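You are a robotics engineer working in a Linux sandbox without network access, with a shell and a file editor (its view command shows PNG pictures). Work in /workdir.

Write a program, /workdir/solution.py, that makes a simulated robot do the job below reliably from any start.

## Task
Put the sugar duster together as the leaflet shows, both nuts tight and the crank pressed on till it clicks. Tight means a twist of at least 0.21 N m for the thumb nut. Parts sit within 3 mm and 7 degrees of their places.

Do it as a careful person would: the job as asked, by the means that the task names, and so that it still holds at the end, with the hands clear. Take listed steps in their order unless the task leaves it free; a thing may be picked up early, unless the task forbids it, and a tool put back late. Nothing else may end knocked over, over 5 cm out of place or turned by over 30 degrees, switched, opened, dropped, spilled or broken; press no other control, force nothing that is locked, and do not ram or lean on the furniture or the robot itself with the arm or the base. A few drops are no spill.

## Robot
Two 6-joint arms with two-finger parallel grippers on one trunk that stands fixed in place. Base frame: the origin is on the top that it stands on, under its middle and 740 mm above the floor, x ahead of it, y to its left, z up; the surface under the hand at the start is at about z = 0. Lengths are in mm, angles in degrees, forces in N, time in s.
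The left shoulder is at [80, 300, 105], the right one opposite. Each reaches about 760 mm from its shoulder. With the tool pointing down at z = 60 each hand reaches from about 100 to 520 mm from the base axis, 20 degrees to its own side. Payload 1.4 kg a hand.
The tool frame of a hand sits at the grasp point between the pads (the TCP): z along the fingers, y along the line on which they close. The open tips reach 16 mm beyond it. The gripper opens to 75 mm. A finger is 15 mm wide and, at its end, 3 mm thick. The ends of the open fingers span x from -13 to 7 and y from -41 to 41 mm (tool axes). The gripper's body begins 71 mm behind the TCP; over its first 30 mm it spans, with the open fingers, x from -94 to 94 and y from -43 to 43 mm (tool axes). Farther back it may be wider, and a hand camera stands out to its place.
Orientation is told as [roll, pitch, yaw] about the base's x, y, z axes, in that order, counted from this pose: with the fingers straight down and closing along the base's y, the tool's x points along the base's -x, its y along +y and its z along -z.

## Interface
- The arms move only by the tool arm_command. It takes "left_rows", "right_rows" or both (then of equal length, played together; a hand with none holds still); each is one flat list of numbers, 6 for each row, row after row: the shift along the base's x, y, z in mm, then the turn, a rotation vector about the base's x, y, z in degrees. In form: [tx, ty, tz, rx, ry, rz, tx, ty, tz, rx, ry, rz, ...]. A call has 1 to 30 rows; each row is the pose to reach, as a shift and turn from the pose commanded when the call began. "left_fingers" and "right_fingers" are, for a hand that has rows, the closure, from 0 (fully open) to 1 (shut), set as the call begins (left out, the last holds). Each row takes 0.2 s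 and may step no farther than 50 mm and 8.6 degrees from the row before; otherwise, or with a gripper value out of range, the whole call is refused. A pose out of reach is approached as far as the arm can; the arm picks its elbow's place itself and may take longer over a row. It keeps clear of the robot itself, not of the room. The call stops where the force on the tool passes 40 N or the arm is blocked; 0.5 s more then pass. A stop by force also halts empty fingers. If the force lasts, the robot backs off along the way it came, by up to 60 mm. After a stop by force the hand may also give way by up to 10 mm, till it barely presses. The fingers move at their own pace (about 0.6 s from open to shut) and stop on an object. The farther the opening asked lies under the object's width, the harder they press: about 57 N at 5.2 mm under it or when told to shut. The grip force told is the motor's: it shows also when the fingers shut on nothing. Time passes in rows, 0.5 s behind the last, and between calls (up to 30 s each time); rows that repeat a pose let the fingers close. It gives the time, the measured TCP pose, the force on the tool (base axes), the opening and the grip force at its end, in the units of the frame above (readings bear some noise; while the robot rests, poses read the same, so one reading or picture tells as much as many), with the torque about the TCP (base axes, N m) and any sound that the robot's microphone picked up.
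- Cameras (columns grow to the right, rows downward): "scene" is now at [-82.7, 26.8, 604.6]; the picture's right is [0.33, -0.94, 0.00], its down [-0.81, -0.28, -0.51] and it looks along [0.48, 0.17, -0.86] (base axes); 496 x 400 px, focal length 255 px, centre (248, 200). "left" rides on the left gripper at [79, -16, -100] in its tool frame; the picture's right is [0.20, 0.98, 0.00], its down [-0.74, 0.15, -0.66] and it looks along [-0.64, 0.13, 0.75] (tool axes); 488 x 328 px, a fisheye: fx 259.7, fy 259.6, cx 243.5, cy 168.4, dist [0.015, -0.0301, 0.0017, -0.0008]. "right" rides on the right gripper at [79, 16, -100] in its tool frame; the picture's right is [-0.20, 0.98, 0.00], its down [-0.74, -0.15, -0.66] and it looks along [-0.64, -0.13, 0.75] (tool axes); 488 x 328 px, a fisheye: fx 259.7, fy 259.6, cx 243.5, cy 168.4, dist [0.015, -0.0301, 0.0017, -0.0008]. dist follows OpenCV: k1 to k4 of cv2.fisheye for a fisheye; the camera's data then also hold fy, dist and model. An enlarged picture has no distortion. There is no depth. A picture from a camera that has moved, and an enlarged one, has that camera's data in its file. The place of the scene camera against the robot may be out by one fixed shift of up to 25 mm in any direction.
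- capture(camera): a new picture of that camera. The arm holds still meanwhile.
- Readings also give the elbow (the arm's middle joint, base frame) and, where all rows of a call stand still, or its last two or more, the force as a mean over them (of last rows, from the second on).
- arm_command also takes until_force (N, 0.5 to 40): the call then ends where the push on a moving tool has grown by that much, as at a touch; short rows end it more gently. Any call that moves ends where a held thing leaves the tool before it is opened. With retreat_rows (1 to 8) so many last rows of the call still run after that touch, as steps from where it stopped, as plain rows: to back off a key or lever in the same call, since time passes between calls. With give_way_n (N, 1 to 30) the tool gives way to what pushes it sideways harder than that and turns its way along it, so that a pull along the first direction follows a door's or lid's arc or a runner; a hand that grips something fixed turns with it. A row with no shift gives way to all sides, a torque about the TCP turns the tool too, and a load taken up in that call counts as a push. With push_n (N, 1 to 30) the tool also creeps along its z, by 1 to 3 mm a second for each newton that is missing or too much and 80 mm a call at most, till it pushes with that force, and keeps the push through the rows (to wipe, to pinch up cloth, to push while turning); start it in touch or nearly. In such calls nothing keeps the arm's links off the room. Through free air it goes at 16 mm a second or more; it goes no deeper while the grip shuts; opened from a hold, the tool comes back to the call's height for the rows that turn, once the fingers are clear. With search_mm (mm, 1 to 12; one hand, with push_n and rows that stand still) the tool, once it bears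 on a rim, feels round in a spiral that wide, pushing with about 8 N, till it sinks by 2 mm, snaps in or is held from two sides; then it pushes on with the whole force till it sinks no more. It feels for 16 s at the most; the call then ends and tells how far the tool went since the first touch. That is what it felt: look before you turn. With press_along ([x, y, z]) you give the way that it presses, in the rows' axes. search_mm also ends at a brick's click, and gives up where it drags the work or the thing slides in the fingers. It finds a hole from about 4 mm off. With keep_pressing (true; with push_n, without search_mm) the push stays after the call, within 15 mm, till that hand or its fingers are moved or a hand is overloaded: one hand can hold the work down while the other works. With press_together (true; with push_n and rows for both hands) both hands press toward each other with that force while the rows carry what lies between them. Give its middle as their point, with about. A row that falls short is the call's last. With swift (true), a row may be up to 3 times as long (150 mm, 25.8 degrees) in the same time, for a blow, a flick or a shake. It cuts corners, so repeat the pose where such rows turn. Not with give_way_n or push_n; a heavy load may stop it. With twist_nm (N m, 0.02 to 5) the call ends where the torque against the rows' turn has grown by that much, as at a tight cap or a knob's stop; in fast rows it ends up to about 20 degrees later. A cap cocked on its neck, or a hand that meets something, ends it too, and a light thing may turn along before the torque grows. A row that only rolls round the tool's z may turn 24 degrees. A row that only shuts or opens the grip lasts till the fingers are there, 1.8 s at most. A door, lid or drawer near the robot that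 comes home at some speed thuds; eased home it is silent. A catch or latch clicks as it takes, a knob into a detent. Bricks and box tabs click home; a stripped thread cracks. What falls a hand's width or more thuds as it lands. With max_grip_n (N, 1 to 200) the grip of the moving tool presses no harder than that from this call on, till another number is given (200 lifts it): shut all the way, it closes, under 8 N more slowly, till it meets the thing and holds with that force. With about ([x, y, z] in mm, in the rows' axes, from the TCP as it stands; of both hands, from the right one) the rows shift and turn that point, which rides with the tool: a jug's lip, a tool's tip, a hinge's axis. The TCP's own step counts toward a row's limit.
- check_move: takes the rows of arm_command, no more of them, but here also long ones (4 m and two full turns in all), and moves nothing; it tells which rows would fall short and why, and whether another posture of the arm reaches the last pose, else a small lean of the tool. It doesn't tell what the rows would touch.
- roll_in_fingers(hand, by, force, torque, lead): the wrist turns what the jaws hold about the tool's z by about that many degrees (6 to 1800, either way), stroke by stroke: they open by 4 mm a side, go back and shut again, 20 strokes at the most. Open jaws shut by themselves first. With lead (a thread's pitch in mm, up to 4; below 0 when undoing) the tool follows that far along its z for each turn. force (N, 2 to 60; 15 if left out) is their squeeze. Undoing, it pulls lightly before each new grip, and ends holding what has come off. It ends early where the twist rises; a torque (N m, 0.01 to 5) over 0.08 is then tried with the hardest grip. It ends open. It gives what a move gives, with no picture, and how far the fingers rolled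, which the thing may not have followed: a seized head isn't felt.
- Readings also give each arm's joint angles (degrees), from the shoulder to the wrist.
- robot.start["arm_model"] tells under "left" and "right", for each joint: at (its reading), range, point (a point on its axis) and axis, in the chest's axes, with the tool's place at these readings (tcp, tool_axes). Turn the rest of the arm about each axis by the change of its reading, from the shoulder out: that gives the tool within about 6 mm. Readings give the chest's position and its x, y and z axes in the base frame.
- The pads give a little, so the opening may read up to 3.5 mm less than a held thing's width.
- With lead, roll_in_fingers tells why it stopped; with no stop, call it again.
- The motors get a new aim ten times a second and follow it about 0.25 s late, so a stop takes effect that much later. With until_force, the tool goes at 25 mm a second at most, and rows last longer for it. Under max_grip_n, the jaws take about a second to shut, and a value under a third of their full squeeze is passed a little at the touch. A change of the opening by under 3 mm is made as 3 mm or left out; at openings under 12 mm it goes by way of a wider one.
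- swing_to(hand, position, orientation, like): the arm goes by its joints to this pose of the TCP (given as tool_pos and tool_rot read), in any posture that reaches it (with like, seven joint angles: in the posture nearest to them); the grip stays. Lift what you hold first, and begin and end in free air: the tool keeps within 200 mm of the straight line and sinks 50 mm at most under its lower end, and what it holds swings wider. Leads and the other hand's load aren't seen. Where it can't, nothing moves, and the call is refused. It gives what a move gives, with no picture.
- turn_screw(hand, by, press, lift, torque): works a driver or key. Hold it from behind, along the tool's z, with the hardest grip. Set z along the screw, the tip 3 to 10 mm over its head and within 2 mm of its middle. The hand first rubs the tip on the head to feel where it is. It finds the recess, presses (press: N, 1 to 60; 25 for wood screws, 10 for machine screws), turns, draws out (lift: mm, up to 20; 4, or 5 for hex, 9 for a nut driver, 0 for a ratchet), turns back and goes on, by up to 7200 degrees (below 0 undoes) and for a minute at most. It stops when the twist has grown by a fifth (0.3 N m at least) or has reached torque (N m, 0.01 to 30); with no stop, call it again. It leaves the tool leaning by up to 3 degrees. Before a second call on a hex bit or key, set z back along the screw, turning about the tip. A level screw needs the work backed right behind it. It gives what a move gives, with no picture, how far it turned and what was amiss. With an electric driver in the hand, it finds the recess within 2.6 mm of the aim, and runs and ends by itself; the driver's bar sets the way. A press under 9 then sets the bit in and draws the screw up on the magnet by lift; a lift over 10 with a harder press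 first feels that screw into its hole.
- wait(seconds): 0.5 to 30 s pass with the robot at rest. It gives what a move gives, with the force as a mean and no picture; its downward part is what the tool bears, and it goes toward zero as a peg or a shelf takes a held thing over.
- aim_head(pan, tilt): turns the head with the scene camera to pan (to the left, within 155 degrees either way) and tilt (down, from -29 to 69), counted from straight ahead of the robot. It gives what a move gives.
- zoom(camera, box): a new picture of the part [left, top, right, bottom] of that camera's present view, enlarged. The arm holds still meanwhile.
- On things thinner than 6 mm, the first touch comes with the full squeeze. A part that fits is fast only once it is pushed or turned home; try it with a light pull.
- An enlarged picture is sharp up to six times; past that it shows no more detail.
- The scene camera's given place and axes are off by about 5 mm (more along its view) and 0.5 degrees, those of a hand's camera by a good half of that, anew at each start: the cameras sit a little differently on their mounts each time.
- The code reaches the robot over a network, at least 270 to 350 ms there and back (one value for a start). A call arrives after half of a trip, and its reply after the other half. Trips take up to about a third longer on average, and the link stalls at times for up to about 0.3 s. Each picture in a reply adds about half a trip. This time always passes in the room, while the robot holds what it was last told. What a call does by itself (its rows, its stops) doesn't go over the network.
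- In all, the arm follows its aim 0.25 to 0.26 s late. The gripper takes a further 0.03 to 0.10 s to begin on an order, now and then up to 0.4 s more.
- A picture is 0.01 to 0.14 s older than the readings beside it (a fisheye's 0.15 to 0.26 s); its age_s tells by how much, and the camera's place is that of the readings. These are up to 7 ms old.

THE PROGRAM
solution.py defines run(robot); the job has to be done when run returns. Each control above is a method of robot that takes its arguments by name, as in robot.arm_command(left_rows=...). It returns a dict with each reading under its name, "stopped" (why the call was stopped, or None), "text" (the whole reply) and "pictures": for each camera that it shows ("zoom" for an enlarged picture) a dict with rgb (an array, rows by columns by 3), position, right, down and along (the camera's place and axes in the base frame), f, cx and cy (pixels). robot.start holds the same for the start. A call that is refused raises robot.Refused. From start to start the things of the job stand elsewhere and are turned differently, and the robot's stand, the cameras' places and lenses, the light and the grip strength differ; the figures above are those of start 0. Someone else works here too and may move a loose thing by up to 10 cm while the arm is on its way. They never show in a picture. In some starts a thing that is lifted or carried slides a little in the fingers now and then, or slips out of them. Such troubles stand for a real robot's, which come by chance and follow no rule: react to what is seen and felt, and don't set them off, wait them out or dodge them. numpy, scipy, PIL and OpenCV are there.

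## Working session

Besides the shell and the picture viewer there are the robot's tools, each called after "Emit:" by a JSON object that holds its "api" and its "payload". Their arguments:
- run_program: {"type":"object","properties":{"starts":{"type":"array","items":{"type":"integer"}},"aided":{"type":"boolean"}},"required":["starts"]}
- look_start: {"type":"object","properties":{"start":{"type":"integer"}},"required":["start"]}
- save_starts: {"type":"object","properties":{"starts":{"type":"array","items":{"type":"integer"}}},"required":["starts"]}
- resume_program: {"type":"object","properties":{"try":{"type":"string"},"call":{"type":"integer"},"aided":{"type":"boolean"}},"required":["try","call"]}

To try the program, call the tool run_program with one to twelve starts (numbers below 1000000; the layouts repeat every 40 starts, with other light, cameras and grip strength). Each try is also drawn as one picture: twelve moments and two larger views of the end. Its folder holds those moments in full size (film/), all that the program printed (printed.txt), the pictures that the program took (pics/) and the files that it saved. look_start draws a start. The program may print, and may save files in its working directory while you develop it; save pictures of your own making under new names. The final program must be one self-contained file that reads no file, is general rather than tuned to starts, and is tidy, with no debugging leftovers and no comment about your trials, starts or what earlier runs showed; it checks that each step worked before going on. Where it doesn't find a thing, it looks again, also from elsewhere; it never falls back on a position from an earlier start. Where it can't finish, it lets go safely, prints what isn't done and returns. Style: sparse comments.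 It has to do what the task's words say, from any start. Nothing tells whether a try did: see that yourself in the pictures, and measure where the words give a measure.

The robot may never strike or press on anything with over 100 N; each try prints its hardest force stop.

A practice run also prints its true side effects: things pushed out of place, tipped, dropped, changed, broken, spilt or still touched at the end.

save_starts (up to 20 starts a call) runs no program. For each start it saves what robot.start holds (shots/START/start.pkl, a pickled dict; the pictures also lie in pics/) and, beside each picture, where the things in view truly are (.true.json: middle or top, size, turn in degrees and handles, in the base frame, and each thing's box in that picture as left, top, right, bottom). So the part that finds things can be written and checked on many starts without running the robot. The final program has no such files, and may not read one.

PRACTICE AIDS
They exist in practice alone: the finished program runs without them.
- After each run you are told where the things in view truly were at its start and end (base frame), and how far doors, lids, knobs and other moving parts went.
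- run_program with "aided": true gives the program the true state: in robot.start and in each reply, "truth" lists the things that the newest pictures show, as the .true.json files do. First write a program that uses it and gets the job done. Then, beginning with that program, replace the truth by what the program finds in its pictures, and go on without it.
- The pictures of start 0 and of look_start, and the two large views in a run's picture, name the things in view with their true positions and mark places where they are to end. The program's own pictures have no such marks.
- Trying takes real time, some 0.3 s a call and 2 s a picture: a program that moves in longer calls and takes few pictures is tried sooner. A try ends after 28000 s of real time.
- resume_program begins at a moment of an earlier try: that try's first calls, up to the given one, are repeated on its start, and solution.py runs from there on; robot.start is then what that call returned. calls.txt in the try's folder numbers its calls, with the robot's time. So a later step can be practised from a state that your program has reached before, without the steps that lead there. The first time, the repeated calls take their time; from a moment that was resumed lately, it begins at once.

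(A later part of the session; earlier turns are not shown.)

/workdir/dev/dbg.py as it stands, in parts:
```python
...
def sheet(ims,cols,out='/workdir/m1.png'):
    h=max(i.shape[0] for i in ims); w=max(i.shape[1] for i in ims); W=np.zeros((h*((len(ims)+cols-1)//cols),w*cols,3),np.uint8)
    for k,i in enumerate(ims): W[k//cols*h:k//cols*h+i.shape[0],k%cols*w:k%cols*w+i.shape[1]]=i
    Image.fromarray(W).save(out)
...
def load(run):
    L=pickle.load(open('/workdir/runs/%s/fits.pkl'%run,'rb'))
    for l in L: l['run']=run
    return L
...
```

```bash
cd /workdir && cat src/d_parts.py src/e_arm.py
```

```text
# ---------------------------------------------------------------- the kit

@dataclass
class Grip:
    """The fingers close on this width round a point of the part, their lowest corner at its height."""
    at: tuple
    width: float
    azimuths: tuple = (0,)

    def tool(self, azimuth, tilt):
        x = .5 + tilt / 12
        T = pose(np.add(self.at, [0, 0, (6.5 - x) * np.sin(np.radians(tilt))]), tool_axes(azimuth, tilt))
        return T @ pose((-x, 0, -16))


@dataclass
class Kind:
    """A sort of part. Its frame is under the middle of its foot; a symmetry of 0 means round."""
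    name: str
    shape: Shape
    radius: float
    height: float
    grips: list = field(default_factory=list)
    symmetry: float = 0


@dataclass(eq=False)
class Thing:
    kind: Kind
    T: np.ndarray

    def item(self):
        return self.kind.shape, self.T

    def box(self, border=0):
        r = self.kind.radius + border
        t = np.radians(np.arange(0, 360, 45))
        return apply(self.T, [(r * np.cos(a), r * np.sin(a), z) for a in t for z in (0, self.kind.height)])


SPAN = 98


def base_shape():
    shape = Shape().solid(block(124.7, 74.65, 0, 13.4)).loop(corners(124.7, 74.65, 13.4))
    shape.tube(4, 14, 38).lathe((4, 14), (4, 37), (3, 38))
    for x in (-SPAN, SPAN):
        shape.box(13.85, 13.85, 14, 44, (x, 0), bore=8.3)
    return shape


def ring_shape():
    return Shape().tube(16, 0, 9, 5.45).lathe((16, 0), (16, 9), (5.45, 9), (4.45, 8))


def pan_shape(r=66, rim=64.4, foot=61, floor=4, hub=10, top=7.8, h=20, neck=21.6, inner=60.6):
    return (Shape().tube(foot, 0, floor).tube(64, 6, 14, 62.5).tube(r, 17, h, rim).tube(hub, 0, neck)
            .lathe((foot, 0), (r, h), (rim, h), (inner, floor), (hub, floor), (hub, neck), (top, 24)))


def grid_shape(hub=14, bore=9.5, low=5, r=56.2, z=5):
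    return (Shape().tube(hub, low, 26, bore).lathe((hub, low), (hub, 26), (bore, 26))
            .lathe((r + .8, z), (r - .8, z)).solid(Cylinder(57, z - .1, z + .1), Cylinder(55, -9, 99)))


def column_shape(half=8, shoulder=104, stud=3, h=124):
    return Shape().box(half, half, 0, shoulder).tube(stud, shoulder, h).lathe((stud, shoulder), (stud, h))


def bridge_shape(r=31.9, bore=22.2, half=13, length=112, hole=3.9):
    shape = Shape().tube(r, 0, 10, bore).lathe((r, 0), (r, 10), (bore, 10), (bore, 0))
    for s in (-1, 1):
        shape.solid(block((length - 26) / 2, half, 0, 10, (s * (length + 26) / 2, 0))).lathe((hole, 10), at=(s * SPAN, 0))
        for z in (0, 10):
            edge = np.array([(s * x, y, z) for x, y in ((30, -half), (length, -half), (length, half), (30, half))])
            shape.lines += zip(edge, edge[1:])
    return shape


def nut_shape(r=13.7, bore=3.2):
    return Shape().tube(r, 0, 14, bore).lathe((r, 0), (r, 14), (bore, 14))


def collar_shape(cup=24.4, floor=19):
    return (Shape().tube(21, 2, 16, 17).tube(28, 16, floor, 17).tube(28, floor, 30, cup)
            .lathe((19.1, 0), (21, 2), (21, 16), (28, 16), (28, 30), (cup, 30), (cup, floor), (17, floor)))


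def tube_shape():
    return Shape().tube(24, 1, 52, 21).lathe((24, 1), (24, 52), (21, 52), (21, 0))


def cup_shape(bore=17.7, body=20.5, under=46, low=1):
    return (Shape().tube(body, low, under, bore).tube(27, under, 55, bore)
            .lathe((body, low), (body, under), (27, under), (27, 55), (bore, 55)))


def paddle_shape(r=17, fin=14.2, half=1.3, shaft=4, shoulder=79, tip=3):
    shape = Shape().tube(shaft, 0, shoulder).tube(tip, shoulder, 89)
    shape.lathe((shaft, fin), (shaft, shoulder), (tip, shoulder), (tip, 88))
    for yaw in range(0, 360, 60):
        shape.box((r - 4) / 2, half, 0, fin, ((r + 4) / 2, 0), yaw)
    return shape


def lid_shape():
    return (Shape().tube(17.3, 1, 6, 7.4).tube(27, 6, 16, 7.4)
            .lathe((17.3, 1), (17.3, 6), (27, 6), (27, 16), (7.4, 16)))


def bush_shape():
    return Shape().tube(7, .8, 10, 4.3).tube(12, 10, 20, 4.3).lathe((7, .8), (7, 10), (12, 10), (12, 20), (4.3, 20))


def crank_shape(hub=11, neck=16, top=9.5, h=18, throw=45, knob=7, cap=5, half=5, arm=6, end=53):
    return (Shape().tube(hub, 0, h).lathe((hub, 0), (hub, neck), (top, h))
            .box((end - 9) / 2, half, 0, arm, ((end + 9) / 2, 0))
            .tube(knob, arm, 28, at=(throw, 0)).lathe((knob, arm), (knob, 27), (cap, 30), at=(throw, 0)))


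def tray_shape(hx, hy):
    shape = Shape().solid(block(hx, hy, 0, 13), block(hx - 7, hy - 7, -9, 99))
    return shape.loop(corners(hx - 2, hy - 2, 13.1))


ASKEW = (0, -20, 20, -40, 40, 180, 160, 200, 140, 220)
BASE = Kind('base', base_shape(), 146, 44, symmetry=180)
RING = Kind('bearing ring', ring_shape(), 16, 9, [Grip((0, 0, 1.5), 32)])
PAN = Kind('catch pan', pan_shape(), 66, 24, [Grip((0, 0, 7), 20)])
GRID = Kind('wire grid', grid_shape(), 57, 26, [Grip((0, 0, 10), 28)])
COLUMN = Kind('column', column_shape(), 12, 124, [Grip((0, 0, 78), 16)], 90)
BRIDGE = Kind('bridge', bridge_shape(), 113, 10, [Grip((0, 0, -1), 64, ASKEW[:5])], 180)
NUT = Kind('thumb nut', nut_shape(), 14, 14, [Grip((0, 0, 2.5), 28)])
COLLAR = Kind('spout collar', collar_shape(), 28, 30, [Grip((0, 0, 14), 56)])
TUBE = Kind('hopper tube', tube_shape(), 24, 52, [Grip((0, 0, 28), 48)])
CUP = Kind('sieve cup', cup_shape(), 27, 55, [Grip((0, 0, 42), 54)])
PADDLE = Kind('paddle', paddle_shape(), 17, 89, [Grip((0, 0, 60), 8, (0, -15, 15, 30))], 60)
LID = Kind('lid', lid_shape(), 27, 16, [Grip((0, 0, 7.5), 54)])
BUSH = Kind('bush', bush_shape(), 12, 20, [Grip((0, 0, 11.5), 24)])
CRANK = Kind('crank', crank_shape(), 53, 30, [Grip((0, 0, 3), 22, ASKEW)], 360)

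HOLDER = Kind('holder', Shape().box(15, 15, 0, 20, bore=9), 21, 20, symmetry=90)
HOPPER_TRAY = Kind('tray', tray_shape(160, 135), 210, 13)
PAN_TRAY = Kind('tray', tray_shape(160, 145), 216, 13)
LEAFLET = Kind('leaflet', Shape().solid(Hull([(x, y, z) for y in (-230, 230) for x, z in ((150, 0), (215, 280), (500, 0), (500, 280))])), 550, 280)
POST = Kind('post', Shape().tube(50, 0, 700), 50, 700)
SHOULDER = Kind('shoulder', Shape().tube(52, 0, 150).solid(block(38, 102, 0, 21)), 110, 150)


# ---------------------------------------------------------------- the arms

DOWN = np.diag([-1., 1, -1])
LOWEST, HIGHEST = np.array([-148, -88, 22, -88, 2, -118]), np.array([173, 118, 175, 88, 178, 118])
STIFFNESS = np.radians([80, 80, 80, 10, 10, 10])  # N m per degree
SLIDING = np.array([.33, 1.15, .65, .65, .7, .5])  # lag of a joint that moves
STICKING = np.array([.55, 1.6, .95, .85, .95, .8])  # lag at which it breaks loose
BENDING = np.array([0, .035, .1, .26, 1.4, 0])  # degrees per N m between motor and link
# Unknown at the start: the joints' zeros, the place of the arm's root and that of its camera.
ARM_ERRORS = np.array([1.5, .8, 1, 3.5, 3, 3.5, 10, 6, 4, .5, .7, .01, 1.8, 1.8, 1.8, .25, .25, .25])
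TIP = np.array([.5, 0, 16])


def tool_axes(azimuth, tilt):
    return turn(2, azimuth) @ turn(1, -tilt) @ DOWN


def finger(side, growth=0):
    rings = ((16, -5, 3), (-40, -62, 19), (-62, -97, 25))
    return np.array([(x, side * y, z + growth) for z, back, thick in rings
                     for x in (back - growth, 6.5 + growth) for y in (-growth / 2, thick + growth)])


FINGERS = {side: Shape().solid(Hull(finger(side, 1.5))) for side in (-1, 1)}


class Arm:
    """One arm. Joint angles q are as read; poses T are true ones, by way of the fitted errors."""

    def __init__(self, robot, hand):
        self.robot, self.hand = robot, hand
        s = self.side = 1 if hand == 'left' else -1
        self.root = pose((60, 300 * s, 0))
        self.mount = pose((78.3, -16.2 * s, -99.6),
                          axes([.203 * s, .979, 0], [-.739, .153 * s, -.656], [-.643, .133 * s, .755]))
        self.lens = robot.start['pictures'][hand]
        self.errors, self.sag, self.way = np.zeros(len(ARM_ERRORS)), np.zeros(6), np.zeros(6)
        self.note(robot.start)
        self.aim = self.q

    def chain(self, q):
        s = self.side
        A = turn(2, -s * q[0])
        B, C, D = (A @ turn(1, a) for a in (q[1], q[1] + q[2] - 90, q[1] + q[2] + q[3] - 180))
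        E = D @ turn(0, s * (q[4] - 90))
        F = E @ turn(2, s * q[5])
        points = np.cumsum([self.root[:3, 3] + [0, 0, 105], 20 * A[:, 0], 264 * B[:, 2], C @ [245, 0, 60],
                            -74 * D[:, 2], np.zeros(3)], axis=0)
        hinges = np.array([-s * A[:, 2], A[:, 1], A[:, 1], A[:, 1], s * D[:, 0], s * E[:, 2]])
        return pose(points[5] + F @ [-44.05, 0, -166.27], F @ DOWN), points, hinges

    def solve(self, T):
        s, F = self.side, T[:3, :3] @ DOWN
        wrist = T[:3, 3] + F @ [44.05, 0, 166.27] - self.root[:3, 3] - [0, 0, 105]
        heading = np.degrees(np.arctan2(wrist[1], wrist[0]))
        G = turn(2, -heading) @ F
        pitch, forearm = np.arctan2(G[0, 2], G[2, 2]), np.hypot(245, 60)
        x, z = np.hypot(*wrist[:2]) - 20 + 74 * np.sin(pitch), wrist[2] + 74 * np.cos(pitch)
        bend = np.arccos(np.clip((x * x + z * z - 264 ** 2 - forearm ** 2) / (2 * 264 * forearm), -1, 1))
        q2 = np.arctan2(x, z) - np.arctan2(forearm * np.sin(bend), 264 + forearm * np.cos(bend))
        q3 = bend + np.arctan2(60, 245)
        return np.degrees([np.radians(-s * heading), q2, q3, pitch + np.pi - q2 - q3,
                           np.pi / 2 - s * np.arcsin(np.clip(G[1, 2], -1, 1)), s * np.arctan2(G[1, 0], G[1, 1])])

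    def droop(self, q):
        T, P, hinges = self.chain(q)
        centres = np.r_[(P[:4] + P[1:5]) / 2, [P[4], P[4] + 70 * T[:3, 2]]]
        masses = np.array([0, 1, 1, .4, .4, .7])
        levers = np.array([masses[j:] @ (centres[j:] - P[j]) for j in range(6)])
        return BENDING * 9.81e-3 * (levers[:, 0] * hinges[:, 1] - levers[:, 1] * hinges[:, 0])

    def tool(self, q=None, errors=None):
        q, errors = self.q if q is None else q, self.errors if errors is None else errors
        return self.root @ expm(errors[6:12]) @ inv(self.root) @ self.chain(q + errors[:6] + self.droop(q))[0]

    def camera(self, q=None, errors=None):
        return self.tool(q, errors) @ self.mount @ expm((self.errors if errors is None else errors)[12:])

    def joints(self, T, exact=True):
        q = self.solve(self.root @ inv(self.root @ expm(self.errors[6:12])) @ T) - self.errors[:6]
        return q - self.droop(q) if exact else q

    def leeway(self, q):
        return min((q - LOWEST).min(), (HIGHEST - q).min())

    def note(self, reply):
        R = Rotation.from_euler('xyz', reply[self.hand + '_tool_rot'], degrees=True).as_matrix() @ DOWN
        self.q = self.solve(pose(reply[self.hand + '_tool_pos'], R))
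        self.opening, self.reply = reply[self.hand + '_opening'], reply
        self.force = np.array(reply[self.hand + '_wrist_force'])
        self.torque = np.array(reply[self.hand + '_wrist_torque'])

    def swing(self, q):
        T = self.chain(q)[0]
        angles = Rotation.from_matrix(T[:3, :3] @ DOWN).as_euler('xyz', degrees=True)
        self.note(self.robot.swing_to(hand=self.hand, position=T[:3, 3].tolist(), orientation=angles.tolist(),
                                      like=np.insert(q, 2, 0).tolist()))
        self.aim = self.q if self.reply['stopped'] else q

    def send(self, aims, opening=None, **options):
        """Commands the joint angles one row each, with more rows where a step is too long."""
        path = [self.aim]
        for q in aims:
            step = logm(inv(self.chain(path[-1])[0]) @ self.chain(q)[0])
            n = 1 + int(max(norm(step[:3]) / 44, norm(step[3:]) / 7.6))
            path += list(np.linspace(path[-1], q, n + 1)[1:])
        if opening is not None:
            options[self.hand + '_fingers'] = float(np.clip(1 - opening / 75, 0, 1))
        for i in range(1, len(path), 30):
            start, rows = self.chain(self.aim)[0], []
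            for q in path[i:i + 30]:
                T = self.chain(q)[0]
                rows += [*(T - start)[:3, 3].tolist(), *logm(T @ inv(start))[3:].tolist()]
            self.note(self.robot.arm_command(**{self.hand + '_rows': rows}, **options))
            self.aim = self.q if self.reply['stopped'] else q
            if self.reply['stopped']:
                raise Trouble(f"the {self.hand} arm stopped: {self.reply['stopped']}")

    def follow(self, path, hold=1, learn=True, **options):
        """Moves through the joint angles, leading each joint by its friction lag."""
        aims, last, moved = [], self.q, np.zeros(6)
        for q in path:
            moved = np.where((q - last) * moved < 0, 0, moved) + q - last
            self.way, last = np.where(np.abs(moved) > .15, np.sign(moved), self.way), q
            aims.append(q + self.sag + SLIDING * self.way)
        self.send(aims + aims[-1:] * hold, **options)
        if learn:
            self.sag += np.where(np.abs(moved) > 1, np.clip(last - self.q, -.6, .6) * .7, 0)

    def slide(self, T, pace=8, **options):
        """Moves the tool in a straight line, by the pace in each row."""
        start = self.tool()
        step = logm(inv(start) @ T)
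        n = 1 + int(max(norm(step[:3]), 5 * norm(step[3:])) / pace)
        self.follow([self.joints(start @ expm(step * (i + 1) / n)) for i in range(n)], **options)

    def settle(self, T, tolerance=.3, tries=4):
        """Brings every joint to rest from the side from which it will go on downward."""
        q = self.joints(T)
        self.way = np.where(self.joints(raised(T, -8)) > q, 1., -1)
        self.way[[0, 4, 5]] = 1
        for _ in range(tries):
            aim, back = q + self.sag + SLIDING * self.way, q + self.sag - (STICKING + .4) * self.way
            self.send([back, *np.linspace(back, aim, 4), aim])
            self.sag += np.clip(q - self.q, -1, 1)
            miss = (self.tool() - T)[:3, 3]
            if norm(miss * [1, 1, .3]) < tolerance:
                break
        return miss

    def grip(self, opening, **options):
        self.send([self.aim] * 2, opening=opening, **options)

    def fingers(self):
        T = self.tool()
        return [(shape, T @ pose((0, side * self.opening / 2, 0))) for side, shape in FINGERS.items()]

    def look(self, points, border=.06):
        """An enlarged picture that takes in the points."""
        T, lens = self.camera(), self.lens
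        C = apply(inv(T), points)
        u = np.clip(C[:, :2] / np.maximum(C[:, 2:], 1), [-1.2, -1.15], [1.2, 1.15])
        middle, half = (u.min(0) + u.max(0)) / 2, np.ptp(u, axis=0).max() / 2 + border
        ends = middle + [[-half, 0], [half, 0]]
        ends *= (np.arctan(norm(ends, axis=1)) / norm(ends, axis=1))[:, None]
        (left, a), (right, b) = np.clip(ends * lens['f'] + [lens['cx'], lens['cy']], 0, [488, 326])
        box = [int(min(left, 448)), int((a + b) / 2), int(max(right, 40)), int((a + b) / 2) + 2]
        return View(self.robot.zoom(camera=self.hand, box=box)['pictures']['zoom'], T)
```

```bash
cd /workdir && cat src/f_calib.py src/g_plan.py src/j_job.py
```

```text
# ---------------------------------------------------------------- calibration

class Calibration:
    """Fits both arms' errors to their sightings of the base, which stands flat on the table."""

    def __init__(self, arms):
        self.arms, self.sightings, self.places = arms, [], []
        self.x, self.cov = np.zeros(2 * len(ARM_ERRORS)), spread(*ARM_ERRORS, *ARM_ERRORS)

    def base_is_near(self, T):
        self.places.append([*T[:2, 3], yaw_of(T)])
        self.x = np.r_[self.x, self.places[-1]]
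        self.solve()

    def base(self):
        return upright(*self.x[-3:-1], 0, self.x[-1])

    def expect(self, arm, q, place):
        """The base as the camera should see it, the unknowns that bear on that, and its slopes by them."""
        n = len(ARM_ERRORS)
        index = np.r_[n * self.arms.index(arm) + np.arange(n), 2 * n + 3 * place + np.arange(3)]
        seen = [inv(arm.camera(q, v[:n])) @ upright(*v[n:-1], 0, v[-1])
                for v in self.x[index] + np.r_[np.zeros((1, n + 3)), .01 * np.eye(n + 3)]]
        return seen[0], index, np.array([logm(inv(seen[0]) @ T) for T in seen[1:]]).T / .01

    def solve(self):
        centre = np.r_[np.zeros(2 * len(ARM_ERRORS)), np.ravel(self.places)]
        prior = np.r_[ARM_ERRORS, ARM_ERRORS, [18, 18, 2] * len(self.places)] ** -2.
        for _ in range(3):
            H, b = np.diag(prior), prior * (centre - self.x)
            for arm, q, place, T, weight in self.sightings:
                expected, index, J = self.expect(arm, q, place)
                e = logm(inv(expected) @ T)
                H[np.ix_(index, index)] += J.T @ weight @ J
                b[index] += J.T @ weight @ e
            self.cov = np.linalg.inv(H)
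            self.x = self.x + self.cov @ b
        for arm, errors in zip(self.arms, self.x[:2 * len(ARM_ERRORS)].reshape(2, -1)):
            arm.errors = errors

    def sight(self, arm, view, covers):
        """Adds the view if the base is found in it where it can be."""
        place = len(self.places) - 1
        expected, index, J = self.expect(arm, arm.q, place)
        floor = spread(.4, .4, .4, .08, .08, .08)
        cov = J @ self.cov[np.ix_(index, index)] @ J.T + 4 * floor
        match = Fit(view, [(BASE.shape, pose())], view.T @ expected, 2 * cov, covers).best(.8, 6)
        T = inv(view.T) @ match.T
        e = logm(inv(expected) @ T)
        if match.share < .7 or match.count < 150 or e @ np.linalg.solve(cov, e) > 40:
            return False
        weight = np.linalg.inv(np.linalg.inv(match.information + 1e-6 * np.eye(6)) + floor)
        self.sightings.append((arm, arm.q, place, T, weight))
        self.solve()
        return True


# ---------------------------------------------------------------- keeping clear

def finger_points():
    top, points = finger(1), []
    for k in np.linspace(0, 2, 15):
        i = min(int(k ** 1.5 / 2 ** .5), 1)
        ring = top[4 * i:4 * i + 4] + (k ** 1.5 / 2 ** .5 - i) * (top[4 * i + 4:4 * i + 8] - top[4 * i:4 * i + 4])
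        for a, b in ((0, 2), (1, 3)):
            points += list(np.linspace(ring[a], ring[b], 2 + int(norm(ring[a] - ring[b]) / 14)))
    return np.array(points)


FINGER_POINTS = finger_points()
HAND_BALLS = np.array([(x, y, -78, 23) for x in (-80, -56, -32, -8) for y in (-28, 0, 28)]
                      + [(-44, 0, -115, 36), (-44, 0, -160, 40), (-82, 0, -105, 22)])
CAMERA_BALLS = np.array([(86, -17, -109, 23)] + [(x, -12, -115, 13) for x in (-5, 15, 35, 55)])


def balls(arm, q, opening, load=None):
    """The arm, and the points of its load, as rows of centre and radius."""
    T, P, hinges = arm.chain(q + arm.errors[:6])
    fingers = np.c_[FINGER_POINTS + [0, opening / 2, 0], np.zeros(len(FINGER_POINTS))]
    hand = [fingers, fingers * [1, -1, 1, 1], HAND_BALLS, CAMERA_BALLS * [1, arm.side, 1, 1]]
    hand = np.vstack(hand if load is None else hand + [np.c_[load, np.zeros(len(load))]])
    links = [*np.linspace(P[2], P[3], 6), P[4] + 62 * arm.side * hinges[4] + .3 * (P[3] - P[4])]
    centres = np.r_[apply(T, hand[:, :3]), links] + arm.errors[6:9]
    return np.c_[centres, np.r_[hand[:, 3], np.full(len(links), 50)]]


def clearances(sets, things, most=20):
    """The least distance of each set of balls to the table and to each of the things."""
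    B = np.array(sets)
    flat = B.reshape(-1, 4)
    gaps = np.full((len(things) + 1, len(flat)), float(most))
    gaps[0] = np.minimum(flat[:, 2] - flat[:, 3], most)
    for gap, thing in zip(gaps[1:], things):
        box = thing.box()
        low, high = box.min(0) - most, box.max(0) + most
        near = np.flatnonzero(((flat[:, :3] + flat[:, 3:] > low) & (flat[:, :3] - flat[:, 3:] < high)).all(1))
        if len(near):
            gap[near] = np.minimum(thing.kind.shape.distance(apply(inv(thing.T), flat[near, :3])) - flat[near, 3], most)
    return gaps.reshape(len(gaps), *B.shape[:2]).min(2).T


def stance_costs(arm, stances, opening, things):
    """What speaks against each stance, a list of tool poses that the hand has to pass through."""
    costs = np.full(len(stances), np.inf)
    joints = [[arm.joints(T, exact=False) for T in stance] for stance in stances]
    leeway = np.array([min(arm.leeway(q) for q in qs) for qs in joints])
    able = np.flatnonzero(leeway > 3)
    if len(able):
        gaps = clearances([np.vstack([balls(arm, q, opening) for q in joints[i]]) for i in able], things)
        first = np.array([joints[i][0] for i in able])
        costs[able] = (np.where(gaps.min(1) > .8, .25 * (np.maximum(8 - gaps, 0) ** 2).sum(1), np.inf)
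                       + .08 * np.maximum(14 - leeway[able], 0) ** 2
                       + .03 * np.abs(first[:, 4] - 90) + .01 * np.abs(first[:, 5]))
    return costs


def route(arm, goal, things, load=None, wanted=16):
    """Joint angles from here to the goal, rising no more than the things ask for."""
    options = []
    for shoulder, elbow in ((0, 0), (-4, -2), (-8, -4), (-14, -5), (-12, -14), (-24, -4), (-24, -18), (-40, 0), (-40, -20)):
        rise = np.array([0, shoulder, elbow, -shoulder - elbow, 0, 0])
        high = [np.clip(q + rise, np.minimum(LOWEST + 4, q), np.maximum(HIGHEST - 4, q)) for q in (arm.q, goal)]
        stops, path = [arm.q, *high, goal], []
        for a, b in zip(stops, stops[1:]):
            n = int(np.ceil(np.abs((b - a) / [3.5, 3.5, 4, 6, 6, 8]).max()))
            path += list(np.linspace(a, b, n + 1)[1:])
        gaps = clearances([balls(arm, q, arm.opening, load) for q in [arm.q, *path]], things).min(1)
        options.append((gaps[1:-1].min(initial=99) - min(wanted, gaps[0] - 1, gaps[-1] - 1), gaps.min(), path))
        if options[-1][0] >= 0:
            break
    _, gap, path = max(options, key=lambda option: option[0])
    return path, gap


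# ---------------------------------------------------------------- the job

PARKED = np.array([-25., -40, 100, 70, 90, 0])
TILTS = (0, 8, 15, 22, 27, 31, 35, 39, 43, 48)


@dataclass
class Plan:
    cost: float
    arm: Arm
    grip: Grip
    tool: np.ndarray  # in the frame of the part
    opening: float
    pick_turn: float
    seat: np.ndarray


@dataclass
class Load:
    thing: Thing
    width: float
    T: np.ndarray  # in the frame of the tool


def turns(kind):
    return np.arange(0, 360, kind.symmetry or 15)


def spun(T, angle):
    return T @ upright(0, 0, 0, angle)


def hover_height(kind, grip):
    return kind.height - grip.at[2] + 26


class Job:
    def __init__(self, robot):
        self.robot = robot
        self.arms = [Arm(robot, 'left'), Arm(robot, 'right')]
        self.calibration = Calibration(self.arms)
        self.fixed = [Thing(POST, pose())] + [Thing(SHOULDER, arm.root) for arm in self.arms]
        self.base, self.loose, self.built, self.load = None, [], [], None

    def things(self):
        return self.fixed + self.loose + self.built

    def travel(self, arm, q, **options):
        for other in self.arms:
            if other is not arm and np.abs(other.q - PARKED).max() > 8:
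                other.follow(route(other, PARKED, self.things())[0], learn=False)
        load = self.load and apply(self.load.T, self.load.thing.kind.shape.outline(np.array([0, 0, 999]), 12)[0])
        path, gap = route(arm, q, self.things(), load)
        if gap < 0:
            raise Trouble('there is no clear way for the arm')
        arm.follow(path or [q], hold=3, **options)

    def calibrate(self, arm):
        rng, base = np.random.default_rng(0), self.calibration.base()
        heading = np.degrees(np.arctan2(*(base - arm.root)[1::-1, 3]))
        options = []
        while len(options) < 80:
            R = tool_axes(heading + rng.uniform(-60, 60), rng.uniform(-5, 45)) @ turn(2, rng.uniform(-60, 60))
            sight = R @ [rng.uniform(-.45, -.2), rng.uniform(-.2, .2), .94]
            T = pose(base[:3, 3] - sight * rng.uniform(240, 420) - R @ arm.mount[:3, 3], R)
            q = arm.joints(T, exact=False)
            if arm.leeway(q) > 5 and abs(q[4] - 90) < 55 and balls(arm, q, 75)[:, 2].min() > 160:
                if clearances([balls(arm, q, 75)], self.things(), 40).min() > 39:
                    options.append(q)
        options, seen = np.array(options), []
        for _ in range(9):
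            apart = norm(options[:, None] - (seen or [options.mean(0)]), axis=2).min(1)
            pick = apart.argmax() if seen else apart.argmin()
            self.travel(arm, options[pick], opening=75)
            view = arm.look(apply(self.calibration.base(), corners(125, 75, 14)), .08 if seen else .2)
            if self.calibration.sight(arm, view, arm.fingers()):
                seen.append(options[pick])
            options = np.delete(options, pick, 0)
            if len(seen) == 6:
                return
        raise Trouble('the base was not found by the hand camera')

    def plan(self, thing, seats, rise):
        """The best way for one hand to take the thing to one of the seats, coming down from the rise."""
        kind, things, best = thing.kind, self.things(), None
        others = [t for t in things if t is not thing]
        for arm, grip, tilt in itertools.product(self.arms, kind.grips, TILTS):
            for azimuth in grip.azimuths:
                G, cost = grip.tool(azimuth, tilt), .12 * abs(tilt - 15) + .05 * abs(wrap(azimuth, 180))
                if best and cost > best.cost:
                    continue
                place = stance_costs(arm, [[raised(S @ G, h) for h in (0, rise + 14)] for S in seats],
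                                     grip.width + 8, others)
                cost += place.min()
                for room, price in ((18, 0), (9, 5)):
                    if cost + price >= (best.cost if best else np.inf):
                        break
                    opening, up = min(grip.width + room, 75), hover_height(kind, grip)
                    pick = stance_costs(arm, [[raised(spun(thing.T, a) @ G, h) for h in (0, up / 2, up)]
                                              for a in turns(kind)], opening, things) + cost + price
                    if pick.min() < (best.cost if best else np.inf):
                        best = Plan(pick.min(), arm, grip, G, opening, turns(kind)[pick.argmin()], seats[place.argmin()])
        return best

    def spot(self, arm, thing, doubt):
        view = arm.look(thing.box(2.5 * doubt))
        covers = arm.fingers() + [t.item() for t in self.loose + self.built if t is not thing]
        cov = spread(doubt, doubt, 2, .3, .3, doubt if thing.kind.symmetry else .01)
        return Fit(view, [(thing.kind.shape, pose())], thing.T, cov, covers).best()

    def pick(self, thing, plan):
        arm, kind = plan.arm, thing.kind
        up = hover_height(kind, plan.grip)

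        def goal(height=0):
            return raised(upright(*thing.T[:3, 3], yaw_of(thing.T) + plan.pick_turn) @ plan.tool, height)

        self.travel(arm, arm.joints(goal(up)), opening=plan.opening)
        for doubt, height in ((7, up - 16), (2, 0)):
            match = self.spot(arm, thing, doubt)
            if match.share < .35:
                raise Trouble(f'the {kind.name} is not where it was seen')
            thing.T = match.T
            arm.settle(goal(up - 16), .8, 2)
        arm.slide(goal(), 5)
        if abs((arm.tool() - goal())[2, 3]) > 1:
            arm.slide(goal(), 5)
        self.load = Load(thing, plan.grip.width, inv(arm.tool()) @ spun(thing.T, plan.pick_turn))
        self.loose.remove(thing)
        arm.grip(0)
        if not plan.grip.width - 5 < arm.opening < plan.grip.width + 2:
            raise Trouble(f'the {kind.name} was not caught (opening {arm.opening})')
        arm.slide(raised(arm.tool(), 30), 5)

    def check_load(self, arm, view=None, doubt=1., covers=()):
        load = self.load
        load.thing.T = arm.tool() @ load.T
        view = view or arm.look(load.thing.box(4))
        cov = spread(*[2 * doubt] * 3, 1.5 * doubt, 1.5 * doubt, 2 * doubt if load.thing.kind.symmetry else .01)
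        match = Fit(view, [(load.thing.kind.shape, pose())], load.thing.T, cov, arm.fingers() + list(covers)).best()
        load.thing.T, load.T = match.T, inv(arm.tool()) @ match.T
        return match
```

```bash
cd /workdir && cat dev/drv.py dev/e7.py dev/dbg.py dev/geo2.py dev/t19.py; ls runs runs/012*; cat shots/1/pics/000_scene.true.json | head -c 3000
```

```text
import pickle,time,traceback
np.set_printoptions(precision=2,suppress=True,linewidth=170)
LOG=[]; T0=time.time()
_best=Fit.best
def _b(self,*a,**k):
    m=_best(self,*a,**k); LOG.append(dict(fit=self,m=m,tag=TAG[0])); self.view.maps=None; return m
Fit.best=_b; TAG=['']
NAMES={'bearing ring':RING,'catch pan':PAN,'wire grid':GRID,'square column':COLUMN,'hopper bridge':BRIDGE,'thumb nut':NUT,'spout collar':COLLAR,'hopper tube':TUBE,'sieve cup':CUP,'stirring paddle':PADDLE,'hopper lid':LID,'shaft bush':BUSH,'crank handle':CRANK,'duster base':BASE}
def true_thing(t):
    k=NAMES[t['name']]; T=upright(*t['centre'][:2],t['foot_top_z'][0],t['yaw'])
    return Thing(k,T@pose((-21,0,0)) if k is CRANK else T)
def truth_survey(job):
    robot=job.robot; seen={}
    def add(r):
        for t in r['truth']:
            if t['name'] in NAMES: seen[t['name'],tuple(t['centre'])]=t
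    add(robot.start)
    for arm in job.arms: arm.swing(np.r_[arm.q[0],PARKED[1:]]); arm.swing(PARKED)
    for pan in (45,-45):
        robot.aim_head(pan=pan,tilt=60); add(robot.capture(camera='scene'))
    th=[true_thing(t) for t in seen.values()]
    job.base=[t for t in th if t.kind is BASE][0]; job.built=[job.base]; job.loose=[t for t in th if t.kind is not BASE]
    print('seen',len(job.loose))
    br=[t for t in th if t.kind is BRIDGE][0]; F=spun(br.T,90); F[2,3]=0
    if F[:2,0]@F[:2,3]<0: F=spun(F,180)
    job.fixed+=[Thing(HOPPER_TRAY,F@pose((-118,0,0))),Thing(LEAFLET,F@pose((-118,0,0))),Thing(PAN_TRAY,F@pose((-118,600,0)))]
    job.fixed+=[Thing(HOLDER,t.T.copy()) for t in th if t.kind is COLUMN]
    job.calibration.base_is_near(job.base.T); old=job.base.T
    for arm in job.arms: job.calibrate(arm)
    job.base.T=job.calibration.base(); d=(job.base.T-old)[:3,3]; print('shift',d,'cpu %.1f'%time.process_time())
    if norm(d)<20:
        for t in job.loose+job.fixed[3:]: t.T=pose(d)@t.T
def dump():
    out=[]
    for l in LOG:
        f=l['fit']; v=f.view; kinds={id(k.shape):n for n,k in globals().items() if isinstance(k,Kind)}; kinds.update({id(s):'F%d'%k for k,s in FINGERS.items()})
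        out.append(dict(tag=l['tag'],pic=dict(rgb=v.rgb,f=v.f,cx=v.centre[0]+.5,cy=v.centre[1]+.5),cam=v.T,group=[(kinds.get(id(s)),S) for s,S in f.group],covers=[(kinds.get(id(s)),S) for s,S in f.covers],prior=f.prior,cov=f.cov,T=l['m'].T,share=l['m'].share,count=l['m'].count))
    pickle.dump(out,open('fits.pkl','wb'))
import os
def run(robot):
    job=Job(robot); n=int(os.getcwd().split('start')[-1]); shots=[]
    if n>40: return study(job)
    truth_survey(job)
    sets={1:[PAN,GRID],3:[NUT,COLUMN],4:[CRANK,CUP]}[n]
    robot.aim_head(pan=0,tilt=35); sc=robot.capture(camera='scene')['pictures']['scene']; S=pose(sc['position'],axes(sc['right'],sc['down'],sc['along']))
    try:
      for kind in sets:
        TAG[0]=kind.name; thing=[t for t in job.loose if t.kind is kind][0]; t0=time.process_time()
        plan=job.plan(thing,[spun(thing.T,a) for a in turns(kind)],20); arm=plan.arm
        print(kind.name,arm.hand,'cost %.1f'%plan.cost,'tilt %.0f'%lean_of(plan.tool@pose(R=DOWN)),plan.opening,'cpu %.1f'%(time.process_time()-t0))
        job.pick(thing,plan); home=spun(thing.T,plan.pick_turn); G0=job.load.T; m=job.check_load(arm)
        print('  open',arm.opening,'share %.2f'%m.share,'inhand',logm(inv(G0)@job.load.T),'y %.2f'%job.load.T[1,3],'vs plan',logm(plan.tool@job.load.T))
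        c=apply(S,[0,0,400])
        for el in (0,25,55):
            best=None
            for ro in range(0,360,15):
                for a in range(0,360,15):
                    R=S[:3,:3]@turn(2,ro)@turn(0,90-el)@turn(2,a); T=pose(c,R)@pose((0,0,-kind.height/2))@inv(job.load.T); q=arm.joints(T,False)
                    tl=S[:3,2]@T[:3,:3]
                    if arm.leeway(q)>8 and tl[2]<.15:
                        s=-abs(tl[1])*40-np.abs(q-[30,0,90,90,90,0]).sum()*.05
                        if best is None or s>best[0]: best=(s,q)
            if best is None: continue
            job.travel(arm,best[1]); W=arm.tool()@job.load.T; C=apply(inv(S),apply(W,[0,0,kind.height/2])); u=C[:2]/C[2]*sc['f']+[sc['cx'],sc['cy']]; w=(max(kind.radius,kind.height*.6)+32)*sc['f']/400
            z=robot.zoom(camera='scene',box=[int(u[0]-w),int(u[1]-w*.8),int(u[0]+w),int(u[1]+w*.8)])['pictures']['zoom']; shots.append((kind.name,z,W,arm.fingers()[0][1],arm.fingers()[1][1]))
        job.travel(arm,arm.joints(raised(home,36)@inv(job.load.T))); G0=job.load.T; m=job.check_load(arm); print('  back: share %.2f'%m.share,logm(inv(G0)@job.load.T))
        for k in range(3): print('  settle',arm.settle(raised(home,24)@inv(job.load.T),0,1))
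        arm.slide(raised(home,-1.5)@inv(job.load.T),4,learn=False); print('  down',(arm.tool()@job.load.T-home)[:3,3],arm.force)
        arm.grip(plan.opening); job.load=None; thing.T=home; job.loose.append(thing); arm.slide(raised(arm.tool(),hover_height(kind,plan.grip)),6)
    except Exception: traceback.print_exc()
    dump(); pickle.dump(shots,open('shots.pkl','wb'))

def study(job):
    arm=job.arms[0]; log=[]; d=spun(arm.root,-25)
    for tilt,z,r in ((15,110,330),(31,240,380)):
        T=d@pose((r,0,z),tool_axes(0,tilt)); q=arm.joints(T); arm.swing(q); arm.settle(T,0,2); way=arm.way.copy()
        for joints in ([3,4],[0,2]):
          m=np.zeros(6); m[joints]=1; arm.settle(T,0,1); rest=arm.q+arm.sag; aim=rest+m*SLIDING*way
          for name,extra,prof in (('step',.4,[0,0,1,1,1]),('ramp',.4,[0,0,.33,.67,1,1]),('big',1.2,[0,0,1,1,1]),('slow',.8,[0,0,.4,.6,.75,.85,.93,1,1])):
            back=rest-m*(STICKING+extra)*way; P=[]
            for k in range(6):
                arm.send([back+(aim-back)*a for a in prof]); P.append(apply(inv(d),arm.tool()[:3,3])-[r,0,z])
            P=np.array(P); print(tilt,joints,name,'mean',P.mean(0),'std',P.std(0))
        for step,rows in ((5,1),(5,3),(3,1)):
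          P=[]
          for k in range(3):
            arm.settle(raised(T,0),0,1); P.append([apply(inv(d),arm.tool()[:3,3])-[r,0,z]]); fr=arm.q+arm.sag
            for i in range(1,6):
                aims=[arm.joints(raised(T,-step*(i-1+(j+1)/rows)))+arm.sag+SLIDING*way for j in range(rows)]
                for a in aims: a[[0,4,5]]=fr[[0,4,5]]
                arm.send(aims+aims[-1:]); P[-1].append(apply(inv(d),arm.tool()[:3,3])-[r,0,z-step*i])
          P=np.array(P); print(tilt,step,rows,'radial',P[:,:,0].round(1).tolist(),'tang std',(P[:,:,1]-P[:,:1,1]).std().round(2),'z',P[0,:,2].round(1).tolist())
import numpy as np, cv2
from PIL import Image
import lib
from lib import *
LAST=[]
_best=lib.Fit.best
def best(self,*a,**k):
    m=_best(self,*a,**k); LAST.append((self,m)); return m
lib.Fit.best=best
def picture(view,fits,scale=2,prior=False):
    im=cv2.resize((255*(view.rgb/255.)**.7).astype(np.uint8),None,fx=scale,fy=scale,interpolation=cv2.INTER_CUBIC)
    for f,m in fits:
        P,D=f.visible(m.T,5)
        if len(P)==0: continue
        u,n=view.across(apply(m.T,P),D@m.T[:3,:3].T); off,_=view.edges_near(u,n,2)
        for p,e in zip(u,np.abs(off).min(1)):
            cv2.circle(im,tuple(np.round(((p+.5)*scale-.5)*16).astype(int)),12,(0,255,0) if e<1 else (255,0,255),-1,cv2.LINE_AA,4)
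    return im
def sheet(ims,cols,out='/workdir/m1.png'):
    h=max(i.shape[0] for i in ims); w=max(i.shape[1] for i in ims); W=np.zeros((h*((len(ims)+cols-1)//cols),w*cols,3),np.uint8)
    for k,i in enumerate(ims): W[k//cols*h:k//cols*h+i.shape[0],k%cols*w:k%cols*w+i.shape[1]]=i
    Image.fromarray(W).save(out)
import pickle
np.set_printoptions(precision=2,suppress=True,linewidth=170)
def shape_of(n): return FINGERS[int(n[1:])] if n[0]=='F' and n[1] in '-1' else getattr(lib,n).shape
def load(run):
    L=pickle.load(open('/workdir/runs/%s/fits.pkl'%run,'rb'))
    for l in L: l['run']=run
    return L
def rebuild(l):
    v=View(l['pic'],l['cam']); return Fit(v,[(shape_of(n),S) for n,S in l['group'] if n],l['prior'],l['cov'],[(shape_of(n),S) for n,S in l['covers'] if n])
def show(L,cols=4,scale=1,refit=False):
    ims=[];last=None
    for l in L:
        f=rebuild(l); m=f.best() if refit else Match(l['T'],l['share'],l['count']); txt='%s %.2f/%d'%(l['group'][0][0],m.share,m.count)
        if last is not None and last is l['pic']['rgb']: fits.append((f,m)); ims.pop(); label+=' '+txt
        else: fits=[(f,m)]; label=l['tag']+' '+txt
        im=picture(f.view,fits,scale); cv2.putText(im,label,(3,14),0,.45,(0,0,0),3); cv2.putText(im,label,(3,14),0,.45,(255,255,0),1); ims.append(im); last=l['pic']['rgb']
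    sheet(ims,cols)
from dbg import *
import inspect
def scene_obs(run,name):
    out=[]
    for n,z,W,F0,F1 in pickle.load(open('/workdir/runs/%s/shots.pkl'%run,'rb')):
        if n==name: out.append(dict(view=View(z,pose(z['position'],axes(z['right'],z['down'],z['along']))),T=W,T0=W,cov=spread(14,14,14,1,1,1),covers=[],hand=[(FINGERS[-1],inv(W)@F0),(FINGERS[1],inv(W)@F1)]))
    return out
def hand_obs(L,kind,sig=8):
    out=[]
    for l in L:
        if l['group'][0][0]==kind and len(l['group'])==1:
            f=rebuild(l); out.append(dict(view=f.view,T=l['T'],T0=l['prior'],cov=np.diag(np.maximum(np.diag(l['cov']),[sig**2]*3+[0,0,0])),covers=f.covers))
    return out
def geofit(factory,free,obs,rounds=6,draw=None,**fixed):
    par={k:v.default for k,v in inspect.signature(factory).parameters.items()}; par.update(fixed); free=free.split()
    for rd in range(rounds):
        sh=factory(**par); A=np.eye(len(free))*.3; b=np.zeros(len(free)); hits=[]; ims=[]
        reach,sig=((10,5),(7,3),(5,2),(4,1.2),(3,.8),(3,.8))[min(rd*6//rounds,5)]
        for o in obs:
            v=o['view']; mk=lambda:Fit(v,[(sh,pose())],o['T0'],o['cov'],o['covers']+([(s,o['T']@S) for s,S in o.get('hand',[])] if rd else []))
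            f=mk(); m=f.best(.9) if rd in(0,2) else f.refine(o['T']); T=o['T']=m.T; hits.append(m.share)
            if rd==rounds-1: ims.append(picture(v,[(f,m)],1))
            if m.share<.3: continue
            eye=apply(inv(T),v.T[:3,3]); step=4*norm(eye)/v.f; P,D=sh.outline(eye,step); W=apply(T,P); ok=v.inside(v.pixels(W))&~sh.hides(eye,P)
            for s,S in f.covers: ok&=~s.hides(apply(inv(S),v.T[:3,3]),apply(inv(S),W))
            u,n=v.across(W[ok],D[ok]@T[:3,:3].T); off,st=v.edges_near(u,n,reach); Wt=np.minimum(st/6,1)/(1+(off/sig)**2)**2; e=off[np.arange(len(u)),Wt.argmax(1)]; w=Wt.max(1)
            G=[]
            for k in free:
                for d in (1e-4,-1e-4):
                    Q=factory(**{**par,k:par[k]+d}).outline(eye,step)[0]
                    if len(Q)==len(P): break
                G.append(((v.pixels(apply(T,Q[ok]))-u)*n).sum(1)/d if len(Q)==len(P) else 0*e)
            G=np.array(G).T; J=np.array([((v.pixels(apply(T@expm(1e-3*x),P[ok]))-u)*n).sum(1)/1e-3 for x in np.eye(6)]).T
            Hi=np.linalg.inv((J.T*w)@J+5*f.weight); GJ=(G.T*w)@J
            A+=(G.T*w)@G-GJ@Hi@GJ.T; b+=(G.T*w)@e-GJ@Hi@((J.T*w)@e+5*f.weight@logm(inv(T)@f.prior))
        for k,x in zip(free,np.linalg.solve(A,b)): par[k]+=float(x)
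    print(factory.__name__,np.array(hits),{k:round(par[k],2) for k in free},'dz',np.array([(o['T']-o['T0'])[2,3] for o in obs]))
    if draw is not None: draw+=ims
    return par
from geo2 import *
L1,L3,L4=[load('011_start%d'%k) for k in (1,3,4)]; ims=[]
def ring(r=16,bore=4.4,lip=5.4,h=9,c=1): return Shape().tube(r,0,h,bore).lathe((r,0),(r,h),(lip,h),(bore,h-c)).lathe((bore,c),(lip,0))
geofit(ring,'h bore lip c',hand_obs(L1,'RING',14)+scene_obs('011_start1','bearing ring'))
def pan(r=66,rim=64.5,floor=3,hub=10,top=7.5,h=20,neck=22,hh=24,inner=60,foot=61.5):
    return Shape().tube(foot,0,floor).tube(foot,0,h,foot-1).tube(hub,0,neck).lathe((foot,0),(r,h),(rim,h),(inner,floor),(hub,floor),(hub,neck),(top,hh))
for h in (16,20):
  geofit(pan,'rim floor hub top neck h inner foot',hand_obs(L1,'PAN',4),draw=ims,h=h,rounds=12)
sheet(ims,4)
runs:
001_start0
003_start0
004_start0
005_start1
005_start4
006_start1
007_start1
007_start2
007_start3
008_start1
009_start1
009_start3
009_start4
009_start8
010_start1
010_start3
011_start1
011_start3
011_start4
012_start1
012_start3
012_start4
012_start41

runs/012_start1:
calls.txt
film
film.png
fits.pkl
pics
printed.txt
shots.pkl
solution.py

runs/012_start3:
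calls.txt
film
film.png
fits.pkl
pics
printed.txt
shots.pkl
solution.py

runs/012_start4:
calls.txt
film
film.png
fits.pkl
pics
printed.txt
shots.pkl
solution.py

runs/012_start41:
calls.txt
film
film.png
pics
printed.txt
solution.py
{"time_s": 0.0, "things": [{"name": "duster base", "centre": [346.0, 91.0, 22.0], "size": [250.0, 150.0, 44.0], "yaw": -98.0, "tilt": 0, "foot_top_z": [0.0, 44.0], "box": [194, 167, 274, 217]}, {"name": "bearing ring", "centre": [272.0, 264.0, 9.0], "size": [32.0, 30.0, 9.0], "yaw": -169.0, "tilt": 0, "foot_top_z": [4.0, 13.0], "box": [176, 198, 186, 208]}, {"name": "catch pan", "centre": [292.0, 450.0, 16.0], "size": [132.0, 129.0, 24.0], "yaw": -90.0, "tilt": 0, "foot_top_z": [4.0, 28.0], "box": [128, 175, 149, 206]}, {"name": "wire grid", "centre": [448.0, 450.0, 17.0], "size": [114.0, 114.0, 26.0], "yaw": -90.0, "tilt": 0, "foot_top_z": [4.0, 30.0], "box": [131, 149, 162, 171]}, {"name": "hopper bridge", "centre": [488.0, -210.0, 17.0], "size": [224.0, 62.0, 10.0], "yaw": -90.0, "tilt": 0, "foot_top_z": [12.0, 22.0], "box": [289, 159, 351, 173]}, {"name": "square column", "centre": [495.0, 345.0, 66.0], "size": [16.0, 16.0, 124.0], "yaw": -90.0, "tilt": 0, "foot_top_z": [4.0, 128.0], "box": [167, 134, 179, 152]}, {"name": "square column", "centre": [495.0, 290.0, 66.0], "size": [16.0, 16.0, 124.0], "yaw": -90.0, "tilt": 0, "foot_top_z": [4.0, 128.0], "box": [182, 130, 192, 154]}, {"name": "spout collar", "centre": [164.0, -352.0, 15.0], "size": [56.0, 56.0, 30.0], "yaw": -79.0, "tilt": 0, "foot_top_z": [0.0, 30.0], "box": [367, 243, 381, 255]}, {"name": "hopper tube", "centre": [145.0, -144.0, 26.0], "size": [48.0, 47.0, 52.0], "yaw": 131.0, "tilt": 0, "foot_top_z": [0.0, 52.0], "box": [296, 240, 317, 262]}, {"name": "sieve cup", "centre":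 [254.0, -250.0, 32.0], "size": [54.0, 53.0, 55.0], "yaw": -13.0, "tilt": 0, "foot_top_z": [4.0, 59.0], "box": [330, 208, 353, 230]}, {"name": "stirring paddle", "centre": [361.0, -126.0, 49.0], "size": [34.0, 30.0, 89.0], "yaw": -126.0, "tilt": 0, "foot_top_z": [4.0, 93.0], "box": [293, 177, 304, 197]}, {"name": "hopper lid", "centre": [343.0, -203.0, 12.0], "size": [54.0, 54.0, 16.0], "yaw": 125.0, "tilt": 0, "foot_top_z": [4.0, 20.0], "box": [312, 191, 329, 205]}, {"name": "shaft bush", "centre": [356.0, -278.0, 14.0], "size": [24.0, 23.0, 20.0], "yaw": -178.0, "tilt": 0, "foot_top_z": [4.0, 24.0], "box": [339, 192, 347, 200]}, {"name": "thumb nut", "centre": [325.0, 320.0, 11.0], "size": [28.0, 27.0, 14.0], "yaw": -90.0, "tilt": 0, "foot_top_z": [4.0, 18.0], "box": [165, 184, 174, 192]}, {"name": "thumb nut", "centre": [368.0, 310.0, 11.0], "size": [28.0, 27.0, 14.0], "yaw": 107.0, "tilt": 0, "foot_top_z": [4.0, 18.0], "box": [171, 175, 180, 182]}, {"name": "crank handle", "centre": [427.0, -180.0, 19.0], "size": [64.0, 22.0, 30.0], "yaw": 86.0, "tilt": 0, "foot_top_z": [4.0, 34.0], "box": [303, 172, 322, 183]}]}
```

View /workdir/start0/pics/000_scene.png

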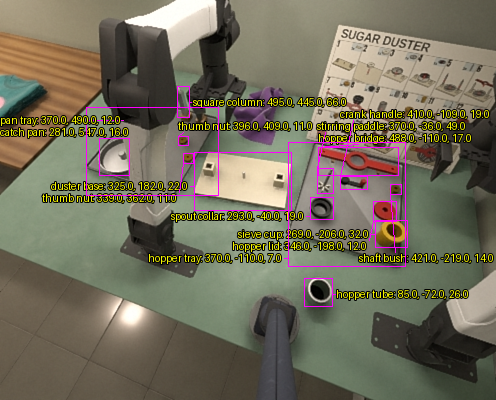

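```bash
cd /workdir/dev && cat > t20.py <<'EOF'
from geo2 import *
ims=[]
for run in ('012_start1','012_start3','012_start4'):
    for n,z,W,F0,F1 in pickle.load(open('/workdir/runs/%s/shots.pkl'%run,'rb')):
        im=(255*(np.asarray(z['rgb'])/255.)**.7).astype(np.uint8); cv2.putText(im,n,(3,14),0,.45,(255,255,0),1); ims.append(im)
print(len(ims)); sheet(ims,4)
L=load('012_start1')+load('012_start3')+load('012_start4')
L=[l for l in L if l['group'][0][0]!='BASE']
ims=[(255*(l['pic']['rgb']/255.)**.7).astype(np.uint8) for l in L if l['tag'] in('wire grid','thumb nut','crank','sieve cup')]
print(len(ims)); sheet(ims,4,'/workdir/m2.png')
EOF
python3 t20.py
```

```text
8
12
```

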